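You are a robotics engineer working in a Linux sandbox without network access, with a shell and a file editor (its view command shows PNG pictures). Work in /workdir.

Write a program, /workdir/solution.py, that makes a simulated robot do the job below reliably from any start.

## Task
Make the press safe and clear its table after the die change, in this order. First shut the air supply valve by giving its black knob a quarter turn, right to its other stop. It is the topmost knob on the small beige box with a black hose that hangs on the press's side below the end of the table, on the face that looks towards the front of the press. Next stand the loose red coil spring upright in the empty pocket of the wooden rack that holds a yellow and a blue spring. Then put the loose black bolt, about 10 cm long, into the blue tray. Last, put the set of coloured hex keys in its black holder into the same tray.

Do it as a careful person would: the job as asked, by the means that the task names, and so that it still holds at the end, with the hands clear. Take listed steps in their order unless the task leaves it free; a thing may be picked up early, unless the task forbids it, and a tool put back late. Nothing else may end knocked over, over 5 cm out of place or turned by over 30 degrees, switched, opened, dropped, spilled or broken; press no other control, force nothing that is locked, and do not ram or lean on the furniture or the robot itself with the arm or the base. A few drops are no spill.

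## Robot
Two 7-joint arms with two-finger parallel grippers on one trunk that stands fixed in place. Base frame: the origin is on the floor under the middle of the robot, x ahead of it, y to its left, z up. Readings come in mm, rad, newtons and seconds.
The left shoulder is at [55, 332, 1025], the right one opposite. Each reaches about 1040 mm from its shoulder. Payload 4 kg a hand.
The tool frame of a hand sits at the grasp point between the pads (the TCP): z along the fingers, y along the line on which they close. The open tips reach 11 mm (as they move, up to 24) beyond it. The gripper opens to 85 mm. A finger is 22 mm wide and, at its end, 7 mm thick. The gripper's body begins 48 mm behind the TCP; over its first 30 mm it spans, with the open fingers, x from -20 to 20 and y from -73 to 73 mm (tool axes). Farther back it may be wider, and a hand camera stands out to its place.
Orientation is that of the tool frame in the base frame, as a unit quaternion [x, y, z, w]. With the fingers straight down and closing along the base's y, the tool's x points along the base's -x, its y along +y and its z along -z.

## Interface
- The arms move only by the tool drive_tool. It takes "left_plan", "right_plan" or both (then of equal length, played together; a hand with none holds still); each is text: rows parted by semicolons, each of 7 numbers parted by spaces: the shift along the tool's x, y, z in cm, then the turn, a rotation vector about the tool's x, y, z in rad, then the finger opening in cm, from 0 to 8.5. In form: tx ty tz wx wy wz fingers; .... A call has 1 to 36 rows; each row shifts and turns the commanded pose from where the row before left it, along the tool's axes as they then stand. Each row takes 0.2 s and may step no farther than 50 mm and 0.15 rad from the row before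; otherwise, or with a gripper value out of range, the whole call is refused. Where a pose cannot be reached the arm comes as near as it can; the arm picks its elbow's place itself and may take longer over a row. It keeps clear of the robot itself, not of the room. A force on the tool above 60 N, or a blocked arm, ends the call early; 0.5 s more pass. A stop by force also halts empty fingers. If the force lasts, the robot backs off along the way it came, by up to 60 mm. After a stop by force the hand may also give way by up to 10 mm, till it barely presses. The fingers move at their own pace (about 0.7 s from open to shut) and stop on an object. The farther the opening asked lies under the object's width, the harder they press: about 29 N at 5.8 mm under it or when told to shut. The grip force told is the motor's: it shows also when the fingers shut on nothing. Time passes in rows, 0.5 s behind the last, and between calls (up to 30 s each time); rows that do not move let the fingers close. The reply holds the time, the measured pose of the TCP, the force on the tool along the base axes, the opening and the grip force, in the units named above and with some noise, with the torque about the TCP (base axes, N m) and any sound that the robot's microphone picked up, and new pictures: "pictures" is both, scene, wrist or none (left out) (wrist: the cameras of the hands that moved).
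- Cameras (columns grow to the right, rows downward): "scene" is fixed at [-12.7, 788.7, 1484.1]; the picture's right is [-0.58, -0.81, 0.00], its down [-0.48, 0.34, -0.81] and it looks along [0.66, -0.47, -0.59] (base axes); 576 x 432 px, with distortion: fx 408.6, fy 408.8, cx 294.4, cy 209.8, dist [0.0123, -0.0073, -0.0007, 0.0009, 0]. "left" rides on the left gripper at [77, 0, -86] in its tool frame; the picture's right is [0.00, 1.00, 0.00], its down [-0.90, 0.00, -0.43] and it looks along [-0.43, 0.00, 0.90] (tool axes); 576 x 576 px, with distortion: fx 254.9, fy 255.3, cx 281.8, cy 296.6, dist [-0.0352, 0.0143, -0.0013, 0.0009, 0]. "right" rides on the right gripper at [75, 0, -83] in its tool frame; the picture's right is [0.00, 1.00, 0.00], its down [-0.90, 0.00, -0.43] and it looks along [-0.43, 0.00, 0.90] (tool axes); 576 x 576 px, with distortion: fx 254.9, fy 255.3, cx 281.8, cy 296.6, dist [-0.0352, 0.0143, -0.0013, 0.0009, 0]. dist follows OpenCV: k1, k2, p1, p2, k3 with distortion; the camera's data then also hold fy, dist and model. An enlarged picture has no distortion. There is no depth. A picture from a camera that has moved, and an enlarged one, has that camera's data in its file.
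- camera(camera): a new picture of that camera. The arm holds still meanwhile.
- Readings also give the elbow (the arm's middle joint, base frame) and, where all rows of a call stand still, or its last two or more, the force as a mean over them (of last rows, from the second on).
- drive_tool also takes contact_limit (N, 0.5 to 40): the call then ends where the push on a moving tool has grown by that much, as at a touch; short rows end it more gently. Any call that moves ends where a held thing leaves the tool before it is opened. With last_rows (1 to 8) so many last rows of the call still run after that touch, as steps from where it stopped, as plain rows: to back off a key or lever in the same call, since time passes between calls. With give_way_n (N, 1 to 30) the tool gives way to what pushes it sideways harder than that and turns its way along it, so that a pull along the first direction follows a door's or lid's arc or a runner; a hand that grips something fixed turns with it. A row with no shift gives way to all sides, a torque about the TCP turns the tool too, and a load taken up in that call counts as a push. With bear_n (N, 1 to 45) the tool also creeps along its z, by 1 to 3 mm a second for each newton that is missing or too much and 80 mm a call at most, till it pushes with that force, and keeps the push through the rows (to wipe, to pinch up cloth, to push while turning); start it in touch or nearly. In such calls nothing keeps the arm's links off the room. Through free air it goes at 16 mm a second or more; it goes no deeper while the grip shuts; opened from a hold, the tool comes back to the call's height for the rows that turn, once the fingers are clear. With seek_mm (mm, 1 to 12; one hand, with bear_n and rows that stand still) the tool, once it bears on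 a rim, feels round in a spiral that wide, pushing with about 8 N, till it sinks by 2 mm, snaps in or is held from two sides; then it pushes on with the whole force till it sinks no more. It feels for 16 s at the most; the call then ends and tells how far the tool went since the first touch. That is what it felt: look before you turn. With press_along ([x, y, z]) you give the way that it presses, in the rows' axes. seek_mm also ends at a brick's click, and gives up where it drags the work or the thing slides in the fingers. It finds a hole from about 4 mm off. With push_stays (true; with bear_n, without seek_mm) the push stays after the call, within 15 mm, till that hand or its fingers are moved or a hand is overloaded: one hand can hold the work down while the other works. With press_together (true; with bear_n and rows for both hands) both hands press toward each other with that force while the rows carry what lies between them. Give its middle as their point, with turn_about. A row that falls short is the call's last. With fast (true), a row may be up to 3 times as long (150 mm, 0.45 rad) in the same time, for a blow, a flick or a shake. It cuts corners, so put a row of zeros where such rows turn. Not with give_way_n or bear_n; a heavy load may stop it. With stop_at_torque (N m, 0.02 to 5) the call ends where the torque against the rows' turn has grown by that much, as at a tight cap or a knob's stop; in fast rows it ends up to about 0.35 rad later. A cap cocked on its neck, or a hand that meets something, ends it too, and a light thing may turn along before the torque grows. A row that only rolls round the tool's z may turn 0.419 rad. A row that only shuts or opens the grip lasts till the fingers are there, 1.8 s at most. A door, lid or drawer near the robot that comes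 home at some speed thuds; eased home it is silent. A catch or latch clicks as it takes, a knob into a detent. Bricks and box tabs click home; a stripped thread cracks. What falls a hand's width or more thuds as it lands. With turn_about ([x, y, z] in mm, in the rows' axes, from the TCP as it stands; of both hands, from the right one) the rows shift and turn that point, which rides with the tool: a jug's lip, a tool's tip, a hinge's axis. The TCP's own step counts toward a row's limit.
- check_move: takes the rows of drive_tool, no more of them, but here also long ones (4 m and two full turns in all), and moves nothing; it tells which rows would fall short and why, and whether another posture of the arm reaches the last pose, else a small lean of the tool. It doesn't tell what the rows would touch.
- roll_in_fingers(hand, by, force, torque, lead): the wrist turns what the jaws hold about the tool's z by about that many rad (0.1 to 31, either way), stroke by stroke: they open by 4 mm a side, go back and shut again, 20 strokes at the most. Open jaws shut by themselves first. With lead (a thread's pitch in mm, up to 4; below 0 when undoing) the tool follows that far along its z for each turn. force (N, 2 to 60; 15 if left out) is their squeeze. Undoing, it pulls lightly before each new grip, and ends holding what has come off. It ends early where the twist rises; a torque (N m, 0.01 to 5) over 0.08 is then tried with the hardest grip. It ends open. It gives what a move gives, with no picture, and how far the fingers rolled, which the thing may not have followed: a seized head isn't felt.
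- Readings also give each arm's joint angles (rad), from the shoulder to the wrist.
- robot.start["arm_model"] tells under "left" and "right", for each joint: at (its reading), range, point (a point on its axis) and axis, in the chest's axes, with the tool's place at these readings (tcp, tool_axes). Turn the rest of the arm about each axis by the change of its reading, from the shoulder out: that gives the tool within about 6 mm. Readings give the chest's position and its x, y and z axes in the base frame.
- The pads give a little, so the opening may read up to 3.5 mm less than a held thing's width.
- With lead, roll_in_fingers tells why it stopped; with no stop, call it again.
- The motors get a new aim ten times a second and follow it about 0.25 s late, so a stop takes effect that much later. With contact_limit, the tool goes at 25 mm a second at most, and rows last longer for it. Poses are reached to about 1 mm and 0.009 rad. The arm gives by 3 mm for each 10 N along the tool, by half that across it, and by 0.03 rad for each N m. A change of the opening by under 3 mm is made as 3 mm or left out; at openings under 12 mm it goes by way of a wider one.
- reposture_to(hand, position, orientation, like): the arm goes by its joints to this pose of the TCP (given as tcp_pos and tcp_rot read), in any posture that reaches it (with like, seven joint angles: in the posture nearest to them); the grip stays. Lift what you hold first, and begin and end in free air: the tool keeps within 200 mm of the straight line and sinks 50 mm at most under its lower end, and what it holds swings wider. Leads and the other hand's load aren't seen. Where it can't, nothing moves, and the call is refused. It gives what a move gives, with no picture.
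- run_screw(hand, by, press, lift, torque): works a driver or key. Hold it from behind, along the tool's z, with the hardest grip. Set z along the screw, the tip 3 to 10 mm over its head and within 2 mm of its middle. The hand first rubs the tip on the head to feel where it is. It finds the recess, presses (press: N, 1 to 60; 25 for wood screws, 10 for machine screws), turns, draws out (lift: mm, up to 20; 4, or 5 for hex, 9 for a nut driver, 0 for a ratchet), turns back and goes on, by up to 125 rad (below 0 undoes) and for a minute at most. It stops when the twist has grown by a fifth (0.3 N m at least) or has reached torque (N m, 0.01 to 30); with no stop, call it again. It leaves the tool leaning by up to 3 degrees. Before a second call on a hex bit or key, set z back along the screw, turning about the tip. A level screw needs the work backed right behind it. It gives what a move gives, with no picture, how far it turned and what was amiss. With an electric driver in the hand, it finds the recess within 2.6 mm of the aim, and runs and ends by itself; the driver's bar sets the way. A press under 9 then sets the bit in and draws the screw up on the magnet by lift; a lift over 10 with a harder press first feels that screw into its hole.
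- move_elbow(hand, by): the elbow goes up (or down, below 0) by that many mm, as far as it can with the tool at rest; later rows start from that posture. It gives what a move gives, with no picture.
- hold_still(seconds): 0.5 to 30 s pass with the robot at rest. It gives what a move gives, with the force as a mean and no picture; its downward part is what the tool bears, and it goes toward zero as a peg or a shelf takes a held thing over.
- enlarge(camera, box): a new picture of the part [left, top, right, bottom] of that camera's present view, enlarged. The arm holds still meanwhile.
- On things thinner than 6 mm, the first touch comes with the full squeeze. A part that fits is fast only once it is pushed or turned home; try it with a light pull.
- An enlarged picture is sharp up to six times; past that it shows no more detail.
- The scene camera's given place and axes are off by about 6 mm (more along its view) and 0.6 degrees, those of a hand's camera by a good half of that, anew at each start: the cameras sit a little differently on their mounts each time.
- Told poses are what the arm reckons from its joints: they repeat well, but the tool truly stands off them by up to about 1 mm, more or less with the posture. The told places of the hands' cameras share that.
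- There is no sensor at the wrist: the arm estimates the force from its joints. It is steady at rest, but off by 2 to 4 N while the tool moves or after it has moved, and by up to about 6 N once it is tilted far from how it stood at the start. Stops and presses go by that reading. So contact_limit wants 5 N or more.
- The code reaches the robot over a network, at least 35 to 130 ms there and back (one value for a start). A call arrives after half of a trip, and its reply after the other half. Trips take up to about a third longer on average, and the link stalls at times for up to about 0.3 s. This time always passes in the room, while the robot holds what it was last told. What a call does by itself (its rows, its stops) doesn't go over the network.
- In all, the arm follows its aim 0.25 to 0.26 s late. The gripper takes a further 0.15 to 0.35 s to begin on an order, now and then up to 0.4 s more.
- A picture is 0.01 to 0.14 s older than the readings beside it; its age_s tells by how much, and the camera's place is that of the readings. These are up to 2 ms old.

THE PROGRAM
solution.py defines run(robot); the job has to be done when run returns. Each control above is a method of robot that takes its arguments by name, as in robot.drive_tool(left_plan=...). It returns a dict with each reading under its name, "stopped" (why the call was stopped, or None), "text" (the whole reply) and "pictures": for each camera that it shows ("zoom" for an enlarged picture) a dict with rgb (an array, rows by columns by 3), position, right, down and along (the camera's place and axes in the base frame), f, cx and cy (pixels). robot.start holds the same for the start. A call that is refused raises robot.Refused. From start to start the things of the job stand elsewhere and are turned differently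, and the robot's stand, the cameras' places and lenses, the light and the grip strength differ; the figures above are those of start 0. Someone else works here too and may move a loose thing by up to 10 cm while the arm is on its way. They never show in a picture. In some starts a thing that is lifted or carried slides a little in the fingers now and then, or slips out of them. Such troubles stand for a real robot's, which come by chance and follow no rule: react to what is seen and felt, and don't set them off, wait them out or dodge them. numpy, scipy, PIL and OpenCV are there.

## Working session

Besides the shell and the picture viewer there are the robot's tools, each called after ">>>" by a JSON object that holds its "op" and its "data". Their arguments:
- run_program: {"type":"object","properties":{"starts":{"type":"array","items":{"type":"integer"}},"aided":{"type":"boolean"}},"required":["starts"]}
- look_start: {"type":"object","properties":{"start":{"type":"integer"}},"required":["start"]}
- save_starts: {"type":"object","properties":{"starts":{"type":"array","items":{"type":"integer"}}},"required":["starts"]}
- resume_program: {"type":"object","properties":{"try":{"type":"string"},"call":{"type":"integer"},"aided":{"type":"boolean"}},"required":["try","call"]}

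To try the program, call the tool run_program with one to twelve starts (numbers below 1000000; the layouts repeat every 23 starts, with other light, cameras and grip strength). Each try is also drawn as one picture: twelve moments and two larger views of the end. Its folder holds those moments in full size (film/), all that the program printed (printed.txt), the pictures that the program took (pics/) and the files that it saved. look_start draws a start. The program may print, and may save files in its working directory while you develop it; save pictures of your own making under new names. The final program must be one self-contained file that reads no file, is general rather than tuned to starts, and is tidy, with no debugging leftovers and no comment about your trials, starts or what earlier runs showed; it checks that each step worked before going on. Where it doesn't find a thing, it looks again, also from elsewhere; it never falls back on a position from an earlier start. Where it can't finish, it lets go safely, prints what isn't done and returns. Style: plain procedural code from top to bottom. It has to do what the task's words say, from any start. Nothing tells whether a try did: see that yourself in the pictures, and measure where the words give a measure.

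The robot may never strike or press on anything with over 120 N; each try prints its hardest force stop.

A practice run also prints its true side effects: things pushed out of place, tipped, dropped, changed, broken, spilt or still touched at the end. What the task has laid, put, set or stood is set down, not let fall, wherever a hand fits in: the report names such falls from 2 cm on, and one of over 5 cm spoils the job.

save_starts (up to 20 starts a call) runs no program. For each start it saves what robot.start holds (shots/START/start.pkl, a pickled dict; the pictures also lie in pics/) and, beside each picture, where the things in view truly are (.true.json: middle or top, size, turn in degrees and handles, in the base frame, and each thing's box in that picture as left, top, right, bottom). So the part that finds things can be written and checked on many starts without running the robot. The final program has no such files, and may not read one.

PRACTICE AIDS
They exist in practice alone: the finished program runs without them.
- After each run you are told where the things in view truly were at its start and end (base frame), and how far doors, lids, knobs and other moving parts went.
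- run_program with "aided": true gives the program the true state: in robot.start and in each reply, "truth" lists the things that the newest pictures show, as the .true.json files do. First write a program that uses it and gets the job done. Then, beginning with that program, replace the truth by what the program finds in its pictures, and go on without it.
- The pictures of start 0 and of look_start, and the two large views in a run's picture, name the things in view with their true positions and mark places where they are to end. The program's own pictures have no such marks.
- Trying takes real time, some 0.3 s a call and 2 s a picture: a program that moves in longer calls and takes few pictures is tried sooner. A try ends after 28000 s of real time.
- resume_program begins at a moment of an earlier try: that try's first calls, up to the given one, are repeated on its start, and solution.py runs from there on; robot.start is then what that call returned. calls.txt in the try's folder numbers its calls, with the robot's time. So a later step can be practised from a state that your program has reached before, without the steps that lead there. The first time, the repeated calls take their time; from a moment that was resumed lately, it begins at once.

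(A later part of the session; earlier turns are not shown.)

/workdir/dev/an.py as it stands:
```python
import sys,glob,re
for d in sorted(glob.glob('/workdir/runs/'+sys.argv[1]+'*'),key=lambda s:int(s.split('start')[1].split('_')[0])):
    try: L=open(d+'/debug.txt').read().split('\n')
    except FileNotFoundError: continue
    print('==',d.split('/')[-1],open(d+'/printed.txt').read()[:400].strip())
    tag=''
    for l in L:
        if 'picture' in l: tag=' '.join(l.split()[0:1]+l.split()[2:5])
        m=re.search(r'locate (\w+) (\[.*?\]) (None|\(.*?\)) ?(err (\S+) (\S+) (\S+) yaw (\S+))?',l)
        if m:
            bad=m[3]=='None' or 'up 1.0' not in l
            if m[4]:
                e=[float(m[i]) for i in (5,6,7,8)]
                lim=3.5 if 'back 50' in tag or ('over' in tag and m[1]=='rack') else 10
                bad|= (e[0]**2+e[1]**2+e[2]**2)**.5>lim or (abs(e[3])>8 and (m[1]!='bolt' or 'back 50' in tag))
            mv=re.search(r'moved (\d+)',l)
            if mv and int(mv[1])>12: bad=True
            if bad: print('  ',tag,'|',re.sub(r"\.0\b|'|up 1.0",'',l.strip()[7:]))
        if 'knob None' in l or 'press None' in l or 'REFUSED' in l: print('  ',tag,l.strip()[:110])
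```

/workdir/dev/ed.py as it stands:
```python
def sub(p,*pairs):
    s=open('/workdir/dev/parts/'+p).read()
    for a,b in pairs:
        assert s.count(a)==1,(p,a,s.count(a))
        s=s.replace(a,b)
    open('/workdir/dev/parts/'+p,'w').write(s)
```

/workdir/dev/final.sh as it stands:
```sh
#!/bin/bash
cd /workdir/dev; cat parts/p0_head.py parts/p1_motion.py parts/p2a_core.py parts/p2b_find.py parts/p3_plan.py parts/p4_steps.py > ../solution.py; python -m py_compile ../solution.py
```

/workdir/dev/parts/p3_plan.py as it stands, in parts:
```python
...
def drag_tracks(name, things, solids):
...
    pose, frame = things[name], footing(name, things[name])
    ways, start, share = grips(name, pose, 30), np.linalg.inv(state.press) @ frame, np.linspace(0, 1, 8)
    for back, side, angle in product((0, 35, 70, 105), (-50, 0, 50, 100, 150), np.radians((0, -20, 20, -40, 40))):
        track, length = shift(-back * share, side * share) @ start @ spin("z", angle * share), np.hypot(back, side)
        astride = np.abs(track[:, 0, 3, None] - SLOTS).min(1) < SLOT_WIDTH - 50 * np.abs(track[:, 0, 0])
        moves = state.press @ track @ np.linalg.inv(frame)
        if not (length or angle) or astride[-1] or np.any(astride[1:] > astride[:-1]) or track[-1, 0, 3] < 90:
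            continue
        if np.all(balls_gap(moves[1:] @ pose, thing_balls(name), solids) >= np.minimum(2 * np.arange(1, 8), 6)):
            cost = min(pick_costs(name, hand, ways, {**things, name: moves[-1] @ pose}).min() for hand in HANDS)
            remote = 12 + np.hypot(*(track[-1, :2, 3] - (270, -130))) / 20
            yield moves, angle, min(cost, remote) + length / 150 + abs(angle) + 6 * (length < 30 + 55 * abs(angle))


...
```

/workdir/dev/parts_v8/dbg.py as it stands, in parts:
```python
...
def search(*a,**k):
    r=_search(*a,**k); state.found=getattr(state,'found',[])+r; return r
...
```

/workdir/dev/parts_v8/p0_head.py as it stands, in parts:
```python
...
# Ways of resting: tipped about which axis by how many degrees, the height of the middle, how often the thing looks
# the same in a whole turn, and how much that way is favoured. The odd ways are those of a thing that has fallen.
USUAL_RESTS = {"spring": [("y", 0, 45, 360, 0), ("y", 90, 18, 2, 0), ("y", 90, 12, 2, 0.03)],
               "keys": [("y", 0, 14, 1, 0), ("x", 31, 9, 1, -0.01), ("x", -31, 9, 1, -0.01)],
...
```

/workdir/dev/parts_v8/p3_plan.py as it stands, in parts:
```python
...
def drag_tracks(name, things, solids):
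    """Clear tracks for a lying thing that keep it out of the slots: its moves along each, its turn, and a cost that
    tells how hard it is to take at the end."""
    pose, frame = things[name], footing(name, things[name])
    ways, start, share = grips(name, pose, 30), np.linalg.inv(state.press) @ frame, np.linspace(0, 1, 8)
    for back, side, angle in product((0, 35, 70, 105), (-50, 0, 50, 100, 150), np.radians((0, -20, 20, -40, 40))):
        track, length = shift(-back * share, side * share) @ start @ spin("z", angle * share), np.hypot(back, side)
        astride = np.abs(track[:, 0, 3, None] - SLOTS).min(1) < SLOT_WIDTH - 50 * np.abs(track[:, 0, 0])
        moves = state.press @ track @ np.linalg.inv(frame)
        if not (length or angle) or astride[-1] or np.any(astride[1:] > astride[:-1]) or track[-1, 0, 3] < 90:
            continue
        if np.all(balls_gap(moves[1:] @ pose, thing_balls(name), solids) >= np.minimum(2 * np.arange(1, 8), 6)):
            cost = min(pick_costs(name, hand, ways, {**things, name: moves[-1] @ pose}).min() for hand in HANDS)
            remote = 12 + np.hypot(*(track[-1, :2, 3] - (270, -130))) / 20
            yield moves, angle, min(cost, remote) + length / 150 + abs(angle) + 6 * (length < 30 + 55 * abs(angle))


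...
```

>>> {"op": "run_program", "data": {"starts": [2012,2013,2014,2015,2016,2017,2018,2019,2020,2021,2022,2023], "aided": true}}

```text
start 2012: the program ran to its end; ended at 421 s after 181 calls; force stops 0; side effects: none; picture: runs/068_start2012/film.png
truly, at the start (base frame, mm): air supply valve middle [676.0, -87.0, 533.0], turned to 45.0 degrees (shut -45.0, open 45.0); die spring middle [752.0, -271.0, 945.0], turned 180.0 degrees; free spring pocket top [815.0, -410.0, 911.0], turned 90.0 degrees; short slot bolt middle [760.0, -9.0, 950.0], turned -171.0 degrees; parts tray middle [941.0, -21.0, 937.0], turned 174.0 degrees; hex key set middle [837.0, -270.0, 914.0], turned 80.0 degrees
truly, at the end (base frame, mm): air supply valve middle [676.0, -87.0, 533.0], turned to -45.0 degrees (shut -45.0, open 45.0); die spring middle [814.0, -411.0, 957.0], turned 166.0 degrees; free spring pocket top [815.0, -410.0, 911.0], turned 90.0 degrees; short slot bolt middle [912.0, -80.0, 954.0], turned -177.0 degrees; parts tray middle [941.0, -21.0, 937.0], turned 175.0 degrees; hex key set middle [947.0, 8.0, 918.0], turned -4.0 degrees
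truly, parts that move: air supply valve turns from -45 (shut) to 45 (open) degrees: 45 at the start, -45 to 45 on the way, -45 at the end
move-spring/r/c2/t30 move-bolt/r/c5/t45 move-keys/r/c5/t40 move-tray/r/c4/t50 move-keys/r/c5/t35 move-tray/l/c5/t55

start 2013: the program ran to its end; ended at 228 s after 105 calls; force stops 0; side effects: none; picture: runs/068_start2013/film.png
truly, at the start (base frame, mm): air supply valve middle [504.0, 311.0, 533.0], turned to 45.0 degrees (shut -45.0, open 45.0); die spring middle [754.0, 231.0, 945.0], turned -135.0 degrees; free spring pocket top [831.0, 180.0, 911.0], turned 135.0 degrees; short slot bolt middle [574.0, 364.0, 950.0], turned -124.0 degrees; parts tray middle [765.0, 673.0, 937.0], turned -14.0 degrees; hex key set middle [815.0, 324.0, 914.0], turned -173.0 degrees
truly, at the end (base frame, mm): air supply valve middle [504.0, 311.0, 533.0], turned to -45.0 degrees (shut -45.0, open 45.0); die spring middle [830.0, 179.0, 957.0], turned -108.0 degrees; free spring pocket top [831.0, 180.0, 911.0], turned 135.0 degrees; short slot bolt middle [759.0, 738.0, 954.0], turned -104.0 degrees; parts tray middle [765.0, 673.0, 937.0], turned -14.0 degrees; hex key set middle [763.0, 659.0, 918.0], turned -164.0 degrees
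truly, parts that move: air supply valve turns from -45 (shut) to 45 (open) degrees: 45 at the start, -45 to 45 on the way, -45 at the end; right run button slides from 0 (shut) to 6 (open) mm: -0 at the start, -0 to -0 on the way, -0 at the end
move-spring/l/c2/t30 move-bolt/l/c5/t30 move-keys/l/c5/t25

start 2014: the program ran to its end; ended at 468 s after 199 calls; force stops 0; side effects: none; picture: runs/068_start2014/film.png
truly, at the start (base frame, mm): air supply valve middle [626.0, -87.0, 533.0], turned to 45.0 degrees (shut -45.0, open 45.0); die spring middle [773.0, -325.0, 945.0], turned 114.0 degrees; free spring pocket top [765.0, -410.0, 911.0], turned 90.0 degrees; short slot bolt middle [739.0, -105.0, 950.0], turned 110.0 degrees; parts tray middle [1019.0, -10.0, 937.0], turned 74.0 degrees; hex key set middle [985.0, -260.0, 914.0], turned -165.0 degrees
truly, at the end (base frame, mm): air supply valve middle [626.0, -87.0, 533.0], turned to -45.0 degrees (shut -45.0, open 45.0); die spring middle [765.0, -411.0, 957.0], turned 108.0 degrees; free spring pocket top [765.0, -410.0, 911.0], turned 90.0 degrees; short slot bolt middle [959.0, -18.0, 954.0], turned 99.0 degrees; parts tray middle [1022.0, -11.0, 937.0], turned 74.0 degrees; hex key set middle [1054.0, -9.0, 918.0], turned -156.0 degrees
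truly, parts that move: air supply valve turns from -45 (shut) to 45 (open) degrees: 45 at the start, -45 to 45 on the way, -45 at the end
move-spring/r/c2/t30 move-bolt/r/c6/t55 move-keys/r/c4/t50 move-tray/l/c5/t60 move-keys/r/c6/t35 move-tray/l/c6/t60

start 2015: the program ran to its end; ended at 472 s after 201 calls; force stops 0; side effects: none; picture: runs/068_start2015/film.png
truly, at the start (base frame, mm): air supply valve middle [626.0, -137.0, 533.0], turned to 45.0 degrees (shut -45.0, open 45.0); die spring middle [907.0, -317.0, 945.0], turned 18.0 degrees; free spring pocket top [764.0, -460.0, 911.0], turned 90.0 degrees; short slot bolt middle [769.0, -21.0, 950.0], turned -78.0 degrees; parts tray middle [999.0, -48.0, 937.0], turned 9.0 degrees; hex key set middle [1033.0, -410.0, 914.0], turned -157.0 degrees
truly, at the end (base frame, mm): air supply valve middle [626.0, -137.0, 533.0], turned to -45.0 degrees (shut -45.0, open 45.0); die spring middle [768.0, -460.0, 957.0], turned 12.0 degrees; free spring pocket top [765.0, -460.0, 911.0], turned 90.0 degrees; short slot bolt middle [981.0, -114.0, 954.0], turned -91.0 degrees; parts tray middle [994.0, -49.0, 937.0], turned 10.0 degrees; hex key set middle [990.0, -18.0, 918.0], turned -160.0 degrees
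truly, parts that move: air supply valve turns from -45 (shut) to 45 (open) degrees: 45 at the start, -45 to 45 on the way, -45 at the end
move-spring/r/c2/t40 move-bolt/r/c5/t60 drag-keys/r/c5/t64 move-keys/r/c4/t50 move-tray/r/c5/t55 move-keys/r/c6/t35 move-tray/r/c5/t55

start 2016: the program ran to its end; ended at 483 s after 195 calls; force stops 0; side effects: none; picture: runs/068_start2016/film.png
truly, at the start (base frame, mm): air supply valve middle [626.0, -87.0, 533.0], turned to 45.0 degrees (shut -45.0, open 45.0); die spring middle [727.0, -317.0, 945.0], turned 88.0 degrees; free spring pocket top [765.0, -410.0, 911.0], turned 90.0 degrees; short slot bolt middle [801.0, -27.0, 950.0], turned 152.0 degrees; parts tray middle [939.0, -39.0, 937.0], turned 179.0 degrees; hex key set middle [821.0, -243.0, 914.0], turned -85.0 degrees
truly, at the end (base frame, mm): air supply valve middle [626.0, -87.0, 533.0], turned to -45.0 degrees (shut -45.0, open 45.0); die spring middle [763.0, -412.0, 957.0], turned 76.0 degrees; free spring pocket top [765.0, -410.0, 911.0], turned 90.0 degrees; short slot bolt middle [918.0, -100.0, 954.0], turned 171.0 degrees; parts tray middle [942.0, -40.0, 937.0], turned 179.0 degrees; hex key set middle [943.0, -10.0, 918.0], turned -171.0 degrees
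truly, parts that move: air supply valve turns from -45 (shut) to 45 (open) degrees: 45 at the start, -45 to 45 on the way, -45 at the end
move-spring/r/c2/t30 SLIP move-spring/r/c2/t30 move-bolt/r/c5/t50 move-keys/r/c6/t40 move-tray/r/c4/t40 move-keys/r/c5/t30 move-tray/l/c5/t55

start 2017: the program ran to its end; ended at 474 s after 192 calls; force stops 0; side effects: none; picture: runs/068_start2017/film.png
truly, at the start (base frame, mm): air supply valve middle [626.0, -137.0, 533.0], turned to 45.0 degrees (shut -45.0, open 45.0); die spring middle [726.0, -361.0, 945.0], turned 120.0 degrees; free spring pocket top [764.0, -460.0, 911.0], turned 90.0 degrees; short slot bolt middle [789.0, -148.0, 950.0], turned -38.0 degrees; parts tray middle [1004.0, -53.0, 937.0], turned -48.0 degrees; hex key set middle [1054.0, -427.0, 914.0], turned -36.0 degrees
truly, at the end (base frame, mm): air supply valve middle [626.0, -137.0, 533.0], turned to -45.0 degrees (shut -45.0, open 45.0); die spring middle [764.0, -461.0, 957.0], turned 104.0 degrees; free spring pocket top [764.0, -460.0, 911.0], turned 90.0 degrees; short slot bolt middle [947.0, -81.0, 954.0], turned -35.0 degrees; parts tray middle [1005.0, -56.0, 937.0], turned -48.0 degrees; hex key set middle [1037.0, -45.0, 918.0], turned 3.0 degrees
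truly, parts that move: air supply valve turns from -45 (shut) to 45 (open) degrees: 45 at the start, -45 to 45 on the way, -45 at the end
move-spring/r/c2/t30 move-bolt/r/c5/t50 move-keys/r/c8/t65 move-tray/r/c5/t55 move-keys/r/c6/t35 move-tray/r/c7/t55

start 2018: the program ran to its end; ended at 349 s after 165 calls; force stops 0; side effects: none; picture: runs/068_start2018/film.png
truly, at the start (base frame, mm): air supply valve middle [626.0, -37.0, 533.0], turned to 45.0 degrees (shut -45.0, open 45.0); die spring middle [887.0, -279.0, 945.0], turned 133.0 degrees; free spring pocket top [765.0, -360.0, 911.0], turned 90.0 degrees; short slot bolt middle [705.0, 38.0, 950.0], turned 116.0 degrees; parts tray middle [910.0, 33.0, 937.0], turned -81.0 degrees; hex key set middle [743.0, -242.0, 914.0], turned -116.0 degrees
truly, at the end (base frame, mm): air supply valve middle [626.0, -37.0, 533.0], turned to -45.0 degrees (shut -45.0, open 45.0); die spring middle [764.0, -361.0, 957.0], turned 152.0 degrees; free spring pocket top [765.0, -360.0, 911.0], turned 90.0 degrees; short slot bolt middle [864.0, 1.0, 954.0], turned 98.0 degrees; parts tray middle [918.0, 35.0, 937.0], turned -81.0 degrees; hex key set middle [945.0, 55.0, 918.0], turned -130.0 degrees
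truly, parts that move: air supply valve turns from -45 (shut) to 45 (open) degrees: 45 at the start, -45 to 45 on the way, -45 at the end; mode selector turns from -50 (shut) to 50 (open) degrees: 50 at the start, 50 to 50 on the way, 50 at the end
move-spring/r/c2/t40 move-bolt/r/c5/t40 move-tray/l/c4/t35 move-keys/r/c6/t30 move-tray/r/c5/t50

start 2019: the program ran to its end; ended at 262 s after 112 calls; force stops 0; side effects: none; picture: runs/068_start2019/film.png
truly, at the start (base frame, mm): air supply valve middle [504.0, 311.0, 533.0], turned to 45.0 degrees (shut -45.0, open 45.0); die spring middle [691.0, 316.0, 945.0], turned -122.0 degrees; free spring pocket top [831.0, 180.0, 911.0], turned 135.0 degrees; short slot bolt middle [690.0, 529.0, 950.0], turned 75.0 degrees; parts tray middle [793.0, 699.0, 937.0], turned -7.0 degrees; hex key set middle [754.0, 388.0, 914.0], turned 88.0 degrees
truly, at the end (base frame, mm): air supply valve middle [504.0, 311.0, 533.0], turned to -45.0 degrees (shut -45.0, open 45.0); die spring middle [829.0, 178.0, 957.0], turned -104.0 degrees; free spring pocket top [831.0, 180.0, 911.0], turned 135.0 degrees; short slot bolt middle [777.0, 762.0, 954.0], turned 81.0 degrees; parts tray middle [793.0, 699.0, 937.0], turned -7.0 degrees; hex key set middle [791.0, 683.0, 918.0], turned 14.0 degrees
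truly, parts that move: air supply valve turns from -45 (shut) to 45 (open) degrees: 45 at the start, -45 to 45 on the way, -45 at the end
move-spring/l/c2/t30 move-bolt/l/c5/t40 move-keys/l/c6/t30

start 2020: the program ran to its end; ended at 234 s after 110 calls; force stops 0; side effects: none; picture: runs/068_start2020/film.png
truly, at the start (base frame, mm): air supply valve middle [504.0, 311.0, 533.0], turned to 45.0 degrees (shut -45.0, open 45.0); die spring middle [649.0, 290.0, 945.0], turned 128.0 degrees; free spring pocket top [831.0, 180.0, 911.0], turned 135.0 degrees; short slot bolt middle [695.0, 493.0, 950.0], turned 99.0 degrees; parts tray middle [770.0, 667.0, 937.0], turned 54.0 degrees; hex key set middle [914.0, 422.0, 914.0], turned 177.0 degrees
truly, at the end (base frame, mm): air supply valve middle [504.0, 311.0, 533.0], turned to -45.0 degrees (shut -45.0, open 45.0); die spring middle [830.0, 179.0, 957.0], turned 152.0 degrees; free spring pocket top [831.0, 180.0, 911.0], turned 135.0 degrees; short slot bolt middle [709.0, 683.0, 954.0], turned 143.0 degrees; parts tray middle [770.0, 667.0, 937.0], turned 54.0 degrees; hex key set middle [796.0, 650.0, 918.0], turned -126.0 degrees
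truly, parts that move: air supply valve turns from -45 (shut) to 45 (open) degrees: 45 at the start, -45 to 45 on the way, -45 at the end
move-spring/l/c2/t30 move-bolt/l/c5/t30 move-keys/l/c5/t35

start 2021: the program ran to its end; ended at 634 s after 271 calls; force stops 0; side effects: none; picture: runs/068_start2021/film.png
truly, at the start (base frame, mm): air supply valve middle [576.0, -137.0, 533.0], turned to 45.0 degrees (shut -45.0, open 45.0); die spring middle [666.0, -344.0, 945.0], turned 65.0 degrees; free spring pocket top [714.0, -460.0, 911.0], turned 90.0 degrees; short slot bolt middle [721.0, -185.0, 950.0], turned 148.0 degrees; parts tray middle [1008.0, -53.0, 937.0], turned 98.0 degrees; hex key set middle [913.0, -278.0, 914.0], turned -52.0 degrees
truly, at the end (base frame, mm): air supply valve middle [576.0, -137.0, 533.0], turned to -45.0 degrees (shut -45.0, open 45.0); die spring middle [714.0, -461.0, 957.0], turned 59.0 degrees; free spring pocket top [714.0, -460.0, 911.0], turned 90.0 degrees; short slot bolt middle [948.0, -91.0, 954.0], turned 155.0 degrees; parts tray middle [1007.0, -56.0, 937.0], turned 98.0 degrees; hex key set middle [1041.0, -64.0, 918.0], turned -22.0 degrees
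truly, parts that move: air supply valve turns from -45 (shut) to 45 (open) degrees: 45 at the start, -45 to 45 on the way, -45 at the end
move-spring/r/c2/t30 SLIP move-spring/r/c2/t30 move-bolt/r/c6/t50 move-keys/r/c5/t60 move-tray/r/c4/t55 move-keys/r/c6/t40 move-keys/r/c6/t40 drag-keys/r/c3/t20 move-keys/r/c6/t40 SLIP move-keys/r/c6/t40 move-tray/r/c6/t60 move-tray/r/c6/t55

start 2022: the program ran to its end; ended at 234 s after 110 calls; force stops 0; side effects: none; picture: runs/068_start2022/film.png
truly, at the start (base frame, mm): air supply valve middle [469.0, 347.0, 533.0], turned to 45.0 degrees (shut -45.0, open 45.0); die spring middle [654.0, 333.0, 945.0], turned 135.0 degrees; free spring pocket top [795.0, 216.0, 911.0], turned 135.0 degrees; short slot bolt middle [595.0, 436.0, 950.0], turned -164.0 degrees; parts tray middle [715.0, 739.0, 937.0], turned 115.0 degrees; hex key set middle [745.0, 408.0, 914.0], turned 7.0 degrees
truly, at the end (base frame, mm): air supply valve middle [469.0, 347.0, 533.0], turned to -45.0 degrees (shut -45.0, open 45.0); die spring middle [795.0, 215.0, 957.0], turned 166.0 degrees; free spring pocket top [795.0, 216.0, 911.0], turned 135.0 degrees; short slot bolt middle [704.0, 647.0, 954.0], turned -153.0 degrees; parts tray middle [747.0, 694.0, 937.0], turned 115.0 degrees; hex key set middle [781.0, 695.0, 918.0], turned 5.0 degrees
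truly, parts that move: air supply valve turns from -45 (shut) to 45 (open) degrees: 45 at the start, -45 to 45 on the way, -45 at the end
move-spring/l/c2/t30 move-bolt/l/c5/t30 move-keys/l/c5/t30

start 2023: the program ran to its end; ended at 256 s after 81 calls; force stops 0; side effects: spring on the floor; picture: runs/068_start2023/film.png
truly, at the start (base frame, mm): air supply valve middle [576.0, -137.0, 533.0], turned to 45.0 degrees (shut -45.0, open 45.0); die spring middle [855.0, -364.0, 945.0], turned 161.0 degrees; free spring pocket top [714.0, -460.0, 911.0], turned 90.0 degrees; short slot bolt middle [723.0, -102.0, 950.0], turned 170.0 degrees; parts tray middle [903.0, -43.0, 937.0], turned 11.0 degrees; hex key set middle [943.0, -428.0, 914.0], turned 49.0 degrees
truly, at the end (base frame, mm): air supply valve middle [576.0, -137.0, 533.0], turned to -45.0 degrees (shut -45.0, open 45.0); die spring middle [531.0, 103.0, 18.0], turned -100.0 degrees; free spring pocket top [714.0, -460.0, 911.0], turned 90.0 degrees; short slot bolt middle [723.0, -102.0, 950.0], turned 170.0 degrees; parts tray middle [903.0, -43.0, 937.0], turned 11.0 degrees; hex key set middle [943.0, -428.0, 914.0], turned 49.0 degrees
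truly, parts that move: air supply valve turns from -45 (shut) to 45 (open) degrees: 45 at the start, -45 to 45 on the way, -45 at the end
REFUSED reposture_to it found no way there; nothing moved
move-spring/r/c2/t35 SLIP Not done: standing the red spring in the rack (could not find the spring).
Not done: putting the bolt into the tray (it has to wait for the step before).
Not done: putting the hex keys into the tray (it has to wait for the step before).
```

```bash
cd /workdir/runs/068_start2023; awk '/PLAN move-spring/{f=1} f' debug.txt | cut -c1-230 | head -34
```

```text
PLAN move-spring/r/c2/t35 from [ 855.84 -363.9   900.  ] to [ 714.58 -459.45  911.5 ]
  [50] 126.8 drive r [ 658.6 -250.  1197. ] w67.3 g0.0 F[-1.3, -1.7, -0.9]  
  [52] 129.9 drive r [ 813.1 -349.6 1103. ] w67.3 g0.1 F[-1.5, -2.2, -0.7]  
  [53] picture spring back 130 spring [ 855. -364.  945.] 161
     locate spring [0.81] ([856.0, -364.0, 945.0], -7, 'up 1.0') err -0.8 0.2 0.0 yaw -0.0 moved 1 0.4s
  [54] 132.1 drive r [ 834.5 -357.5 1026.1] w67.3 g0.1 F[0.5, -1.2, 0.9]  
  [55] picture spring back 50 spring [ 855. -364.  945.] 161
     locate spring [0.83] ([856.0, -365.0, 945.0], -8, 'up 1.0') err -1.1 0.2 0.0 yaw 0.0 moved 0 0.5s
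  [56] 135.6 drive r [ 850.2 -361.8  979. ] w67.3 g0.0 F[-0.5, -1.5, 0.1]  
  [57] 137.5 drive r [ 850.  -362.3  979.9] w38.9 g32.4 F[-0.5, -1.8, -0.4]  
  [58] 140.3 drive r [ 850.6 -361.3 1110.9] w38.9 g32.7 F[-0.1, -1.1, -3.4]  
  [59] 142.3 drive r [ 708.2 -458.9 1112. ] w23.2 g1.9 F[-0.7, -1.1, -0.1] stopped in row 6 (right hand): the held thing left the tool; the commanded pose is now the 
  [60] 143.8 drive r [ 708.  -458.6 1111.1] w0.0 g26.8 F[-0.9, -1.2, 0.2]  
  [61] 145.3 drive r [ 681.1 -454.4 1196.9] w0.0 g26.7 F[-1.0, -2.0, -0.2]  
  [62] 147.1 drive r [ 681.2 -454.3 1197.4] w84.7 g0.1 F[-1.3, -1.8, 0.6]  
  [63] picture spring left spring [531. 103.  38.] -100
     locate spring [0.05, 0.12, 0.13, 0.15, 0.02, 0.02, 0.02] None   11.1s
  [65] picture stock
     locate rack [0.57] ([773.0, -460.0, 922.0], 0, 'up 1.0') err 0.8 0.4 0.0 yaw 0.0 moved 0 0.5s
     locate tray [0.71] ([903.0, -44.0, 938.0], 10, 'up 1.0') err 0.2 -1.0 0.0 yaw -0.6 moved 1 0.4s
     locate spring [0.12, 0.12, 0.15, 0.02, 0.02, 0.02] None   9.9s
     locate keys [0.62] ([944.0, -427.0, 914.0], 47, 'up 1.0') err 1.3 0.0 0.0 yaw -2.3 moved 1 0.4s
     locate bolt [0.68] ([724.0, -103.0, 950.0], 85, 'up 1.0') err -1.2 1.0 0.0 yaw 5.0 moved 1 0.5s
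  [67] picture stock
     locate spring [0.12, 0.12, 0.15, 0.03, 0.03, 0.03] None   7.7s
  [69] picture stock
     locate spring [0.12, 0.12, 0.15, 0.02, 0.02, 0.02] None   9.4s
  [71] picture stock
     locate spring [0.12, 0.12, 0.15, 0.02, 0.02, 0.02] None   9.7s
  [73] picture stock
     locate spring [0.12, 0.12, 0.15, 0.02, 0.02, 0.02] None   14.6s
  [75] picture stock
     locate spring [0.12, 0.12, 0.15, 0.02, 0.02, 0.02] None   10.9s
  [77] picture stock
```

View /workdir/runs/068_start2023/film.png

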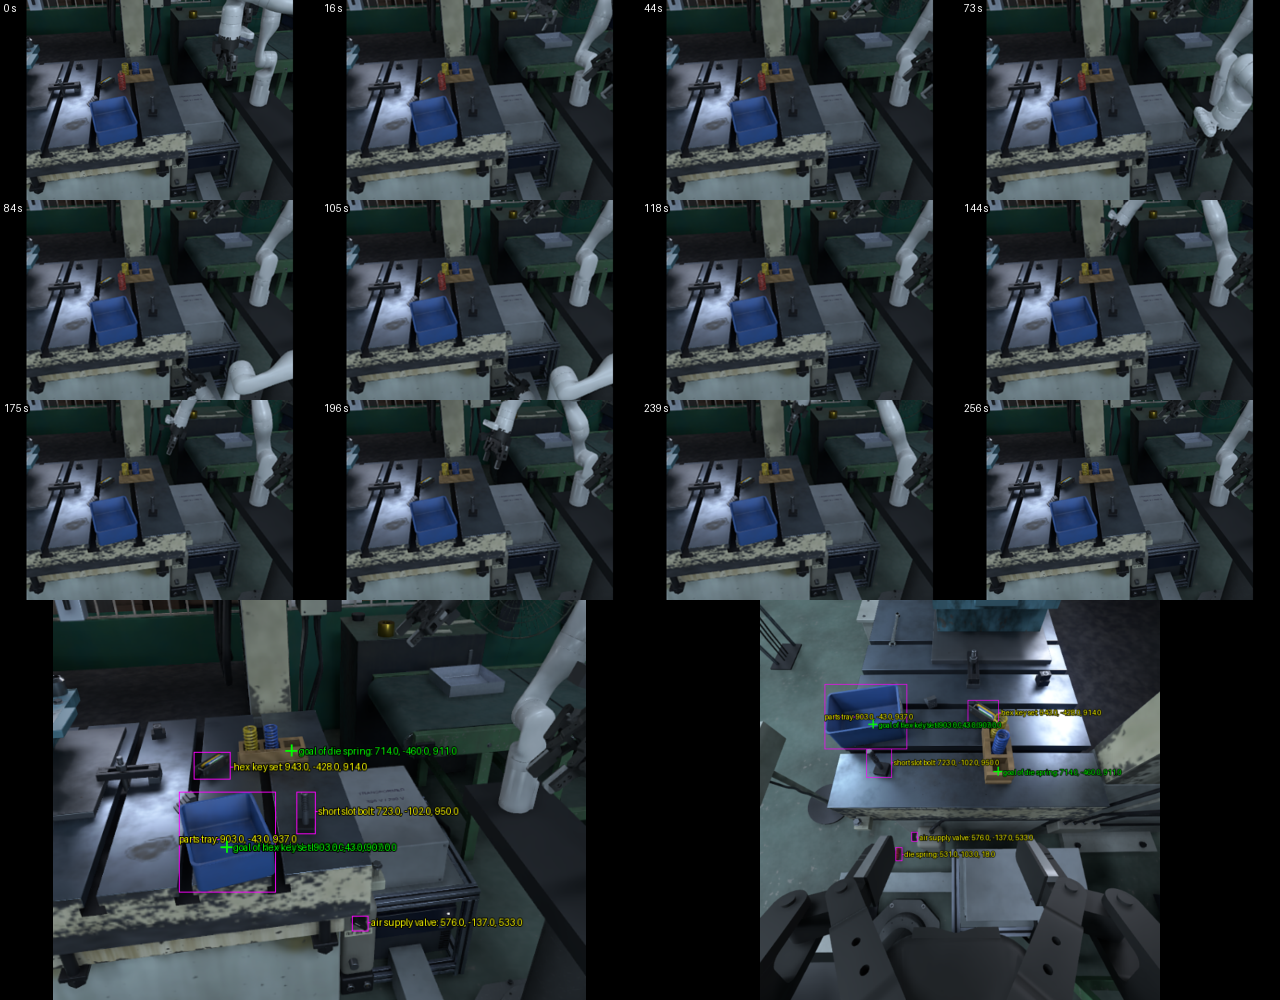

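```bash
cd /workdir/runs; python - <<'EOF'
import glob,re,numpy as np
rows=[]
for d in sorted(glob.glob('0[2-6]*')):
    try: L=open(d+'/debug.txt').read().split('\n'); p=open(d+'/printed.txt').read()
    except: continue
    if not p.startswith(('move-spring','drag-spring','REF')): continue
    name=None; pick=None; seen=False
    for i,l in enumerate(L):
        m=re.match(r'PLAN move-(\w+)',l)
        if m: name=m[1]; pick=None; seen=False
        m=re.search(r'drive [lr] \[(.*?)\] w(\S+) g(\S+)',l)
        if m and name:
            pos=np.array(m[1].split(),float)
            if pick is None and float(m[3])>12: pick=pos
            if 'left the tool' in l and pick is not None and not seen:
                seen=True
                after=[x for x in L[i:i+14] if 'picture '+name+' left' in x or 'dropped' in x][:1]
                q=re.search(r'\[([^\[\]]*)\] (\S+)$',after[0]) if after else None
                e=np.array(q[1].split(),float) if q and len(q[1].split())==3 else None
                rows.append((name,round(pos[2]-pick[2]),round(np.hypot(*(pos-pick)[:2])),None if e is None else (round(np.hypot(*(e-pos)[:2])),round(e[2])),d[:3]+'/'+d.split('start')[1]))
for n in ('spring','bolt','keys'):
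    print(n,'(rise, travelled, (landed off, z), run)'); print('  ',' '.join(f"{r[1]}/{r[2]}->{r[3]}" for r in sorted([r for r in rows if r[0]==n],key=lambda r:r[1])))
EOF
grep -h -A12 "PLAN move-spring" 06[08]*/debug.txt | grep "g[23][0-9]\." | awk '{print $0}' | python -c "
import sys,re
z=[float(re.search(r'drive . \[(.*?)\]',l)[1].split()[2]) for l in sys.stdin]
print(sorted(round(v) for v in z if v>990))"
```

```text
spring (rise, travelled, (landed off, z), run)
   33/29->(13, 938) 69/1->(6, 945) 71/1->(5, 945) 73/197->(149, 945) 78/1->(8, 945) 80/0->(9, 945) 84/1->(4, 945) 91/0->(4, 945) 102/1->(5, 945) 103/118->(57, 945) 105/1->(6, 945) 132/172->(589, 38)
bolt (rise, travelled, (landed off, z), run)
   18/207->(8, 937) 18/204->(6, 937) 48/155->(67, 929) 49/151->(70, 929) 77/1->(9, 950) 80/1->(10, 950) 81/0->(13, 950) 81/1->(7, 950) 86/1->(13, 950) 86/0->(9, 950) 87/1->(12, 950) 94/1->(7, 950) 94/1->(9, 950) 96/1->(9, 950)
keys (rise, travelled, (landed off, z), run)
   0/0->(42, 914) 0/0->(135, 914) 0/0->(300, 914) 22/162->(55, 914) 26/140->(100, 914) 67/1->(7, 914) 68/1->(7, 914) 72/1->(9, 914) 76/1->(6, 914) 77/0->(9, 914) 81/0->(13, 914) 83/0->(9, 914) 83/0->(8, 914) 92/0->(41, 901) 92/1->(37, 914) 93/123->(60, 914) 93/1->(67, 914) 94/0->(19, 914) 94/1->(7, 914) 95/1->(5, 914) 95/0->(16, 914)
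[1050, 1079, 1080, 1080, 1081, 1081, 1081, 1081, 1081, 1081, 1081, 1081, 1081, 1082, 1082, 1082, 1083, 1090, 1090, 1091, 1091, 1091, 1091, 1091, 1091, 1091, 1091, 1092, 1092, 1100, 1100, 1100, 1101, 1109, 1109, 1110, 1111, 1111, 1111, 1137]
```

```bash
cd /workdir/dev; python an.py 068 2>&1 | grep -v "^== " | cut -c1-200 | head -40; awk '/PLAN move-tray/{f=1} f' ../runs/068_start2021/debug.txt | grep "PLAN\|locate keys\|locate tray\|stopped" | cut -c1-200 | sed -n 5,50p
```

```text
   [63] spring over spring | rack [0.35, 0.35] ([826, -459, 922], 0, ) err 3.5 1.1 0 yaw 0.3 moved 3 2.7s
   [145] tray back 50 | tray [0.43, 0.44] ([745, 27, 938], 100, ) err 2.6 -6 0 yaw -0 moved 8 1.6s
   [165] keys back 50 | keys [0.08, 0.46, 0.41, 0.42] ([731, -350, 914], -1, ) err -2.4 2.2 0 yaw -0.5 moved 53 19.3s
   [169] keys back 130 | keys [0.1, 0.56, 0.46, 0.39] ([763, -380, 914], -1, ) err -0.5 0.8 0 yaw -0.8 moved 45 13.7s
   [46] stock | tray [0.4, 0.52] ([746, 694, 938], 115, ) err 0.4 0.5 0 yaw 0 moved 59 1.6s
   [48] again | tray [0.61] ([747, 692, 938], 115, ) err -1.5 0.8 0 yaw 0.2 moved 60 0.4s
move-spring/r/c2/t35 SLIP Not done: standing the red spring in the rack (could not find the spring).
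Not done: putting the bolt into the tray (it has to wait for the step before).
Not done: putting the hex keys into the tray (it has to wait for the step before).
   [21] stock REFUSED reposture_to it found no way there; nothing moved
   [63] spring left spring | spring [0.05, 0.12, 0.13, 0.15, 0.02, 0.02, 0.02] None   11.1s
   [65] stock | spring [0.12, 0.12, 0.15, 0.02, 0.02, 0.02] None   9.9s
   [67] stock | spring [0.12, 0.12, 0.15, 0.03, 0.03, 0.03] None   7.7s
   [69] stock | spring [0.12, 0.12, 0.15, 0.02, 0.02, 0.02] None   9.4s
   [71] stock | spring [0.12, 0.12, 0.15, 0.02, 0.02, 0.02] None   9.7s
   [73] stock | spring [0.12, 0.12, 0.15, 0.02, 0.02, 0.02] None   14.6s
   [75] stock | spring [0.12, 0.12, 0.15, 0.02, 0.02, 0.02] None   10.9s
   [77] stock | spring [0.12, 0.12, 0.15, 0.02, 0.03, 0.03] None   11.5s
     locate tray [0.61] ([816.0, -105.0, 938.0], 98, 'up 1.0') err -1.4 -2.2 0.0 yaw -0.1 moved 4 0.5s
     locate keys [0.5, 0.5, 0.26, 0.15] ([692.0, -315.0, 914.0], -1, 'up 1.0') err 0.3 0.3 0.0 yaw -1.2 moved 2 13.3s
PLAN move-keys/r/c6/t40 from [ 690.95 -314.99  900.  ] to [ 844.86 -113.61  904.  ]
     locate keys [0.66] ([691.0, -315.0, 914.0], 0, 'up 1.0') err -0.7 0.0 0.0 yaw -0.0 moved 0 0.4s
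     locate keys [0.08, 0.46, 0.41, 0.42] ([731.0, -350.0, 914.0], -1, 'up 1.0') err -2.4 2.2 0.0 yaw -0.5 moved 53 19.3s
PLAN move-keys/r/c6/t40 from [ 730.6  -349.76  900.  ] to [ 844.86 -113.61  904.  ]
     locate keys [0.1, 0.56, 0.46, 0.39] ([763.0, -380.0, 914.0], -1, 'up 1.0') err -0.5 0.8 0.0 yaw -0.8 moved 45 13.7s
PLAN drag-keys/r/c3/t20 from [ 763.48 -380.24  900.  ] to [ 763.37 -330.24  900.  ]
     locate keys [0.63] ([765.0, -381.0, 914.0], 0, 'up 1.0') err 1.3 0.2 0.0 yaw -0.5 moved 2 0.3s
     locate keys [0.67] ([766.0, -380.0, 914.0], 0, 'up 1.0') err 2.1 0.5 0.0 yaw 0.5 moved 2 0.3s
  [180] 463.5 drive r [ 768.4 -381.8  954.3] w0.0 g19.3 F[0.2, -1.5, -1.8] stopped in row 10 (right hand): the force on the tool changed by as much as was asked; the 
     locate keys [0.66] ([766.0, -330.0, 914.0], 1, 'up 1.0') err 1.7 -0.3 0.0 yaw -0.0 moved 3 0.4s
     locate tray [0.61] ([816.0, -105.0, 938.0], 98, 'up 1.0') err -1.8 -2.1 0.0 yaw 0.3 moved 4 0.5s
     locate keys [0.49, 0.49, 0.26, 0.15] ([763.0, -328.0, 914.0], 1, 'up 1.0') err -1.3 1.7 0.0 yaw -0.3 moved 4 9.1s
PLAN move-keys/r/c6/t40 from [ 765.73 -330.28  900.  ] to [ 844.86 -113.61  904.  ]
     locate keys [0.53] ([763.0, -329.0, 914.0], 1, 'up 1.0') err -1.2 0.7 0.0 yaw -0.4 moved 3 0.3s
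     locate keys [0.63] ([764.0, -330.0, 914.0], 1, 'up 1.0') err -0.4 -0.1 0.0 yaw -0.4 moved 1 0.4s
  [196] 500.8 drive r [ 772.4 -329.6 1011.7] w25.7 g0.1 F[-0.8, -1.5, -2.6] stopped in row 5 (right hand): the held thing left the tool; the commanded pose is now the 
     locate keys [0.6] ([771.0, -321.0, 914.0], 0, 'up 1.0') err 0.6 0.7 0.0 yaw -0.3 moved 12 0.3s
     locate tray [0.62] ([817.0, -106.0, 938.0], 99, 'up 1.0') err -2.6 -2.4 0.0 yaw 0.6 moved 5 0.4s
     locate keys [0.52] ([769.0, -320.0, 914.0], 0, 'up 1.0') err -1.3 1.7 0.0 yaw 0.2 moved 2 0.3s
PLAN move-keys/r/c6/t40 from [ 770.57 -321.33  900.  ] to [ 844.86 -113.61  904.  ]
     locate keys [0.63] ([771.0, -321.0, 914.0], 0, 'up 1.0') err 0.8 0.7 0.0 yaw 0.4 moved 1 0.3s
     locate keys [0.63] ([771.0, -322.0, 914.0], 1, 'up 1.0') err 0.7 0.3 0.0 yaw 0.6 moved 1 0.4s
     locate tray [0.39, 0.39] ([816.0, -105.0, 938.0], 98, 'up 1.0') err -1.5 -1.5 0.0 yaw -0.1 moved 3 1.1s
  [217] 539.4 drive r [ 854.5 -115.5  932.5] w36.0 g23.6 F[-0.2, -3.5, -1.8] stopped in row 11 (right hand): the force on the tool changed by as much as was asked; the 
     locate keys [0.77] ([847.0, -112.0, 918.0], -22, 'up 1.0') err 0.2 0.4 0.0 yaw -0.2 moved 1 0.2s
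     locate tray [0.6] ([817.0, -106.0, 938.0], 99, 'up 1.0') err -2.7 -2.7 0.0 yaw 0.8 moved 4 0.3s
     locate keys [0.74] ([848.0, -112.0, 918.0], -22, 'up 1.0') err 0.6 0.7 0.0 yaw 0.5 moved 1 0.2s
PLAN move-tray/r/c6/t60 from [ 815.67 -105.26  900.  ] to [1008.77  -55.32  900.  ]
     locate tray [0.55] ([817.0, -102.0, 938.0], 98, 'up 1.0') err 1.9 -2.8 0.0 yaw -0.2 moved 4 0.3s
     locate tray [0.63] ([814.0, -103.0, 938.0], 97, 'up 1.0') err 1.0 -0.5 0.0 yaw -0.6 moved 3 0.4s
     locate tray [0.62] ([886.0, -83.0, 938.0], 98, 'up 1.0') err 1.4 -1.7 0.0 yaw -0.1 moved 4 0.4s
     locate tray [0.62] ([885.0, -84.0, 938.0], 98, 'up 1.0') err 0.5 -0.3 0.0 yaw -0.3 moved 2 0.3s
     locate keys [0.72] ([918.0, -92.0, 918.0], -22, 'up 1.0') err -0.2 0.6 -0.0 yaw 0.0 moved 3 0.3s
PLAN move-tray/r/c6/t55 from [886.5 -83.4 900. ] to [1008.77  -55.32  900.  ]
     locate tray [0.56] ([886.0, -87.0, 938.0], 97, 'up 1.0') err -2.2 -0.4 0.0 yaw -0.6 moved 5 0.4s
     locate tray [0.62] ([886.0, -87.0, 938.0], 98, 'up 1.0') err -1.7 -1.3 0.0 yaw -0.1 moved 2 0.5s
     locate tray [0.64] ([1008.0, -58.0, 938.0], 98, 'up 1.0') err -2.3 -0.4 0.0 yaw -0.1 moved 4 0.6s
```

```bash
cd /workdir/dev; python - <<'EOF'
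from ed import sub
sub('p3_plan.py',
('''    """Clear tracks for a lying thing that keep it out of the slots: its moves along each, its turn, and a cost that
    tells how hard it is to take at the end."""
''','''    """Clear tracks for a lying thing that do not lead it into a slot: its moves along each, its turn, and a cost that
    tells how hard it is to take at the end. Tight turns cost more, as the fingertips slip in them."""
'''))
sub('p0_head.py',
('''# the same in a whole turn, and how much that way is favoured. The odd ways are those of a thing that has fallen.
''','''# the same in a whole turn, and how much that way is favoured. Some of the ways fit only where a slot takes up part
# of the thing. The odd ways are those of a thing that has fallen.
'''))
EOF
./final.sh; awk 'length>120{print FILENAME": "FNR}' ../solution.py; wc -l ../solution.py; grep -n "print(\|open(\|pickle\|truth" ../solution.py; python - <<'EOF'
import ast,re
src=open('/workdir/solution.py').read(); t=ast.parse(src)
names=[n.name for n in t.body if isinstance(n,(ast.FunctionDef,ast.ClassDef))]+[x.id for n in t.body if isinstance(n,ast.Assign) for g in n.targets for x in ast.walk(g) if isinstance(x,ast.Name)]
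print('unused:',[n for n in names if len(re.findall(r'\b'+n+r'\b',src))<2])
EOF
cp ../solution.py final_v4.py; cp -r parts parts_v9; md5sum ../solution.py
```

```text
1614 ../solution.py
1596:        print(f"Not done: {what} ({trouble}).")
1612:            print(f"Not done: {what} (it has to wait for the step before).")
unused: []
4ef46815a0721607120cbcfa9df03fe9  ../solution.py
```

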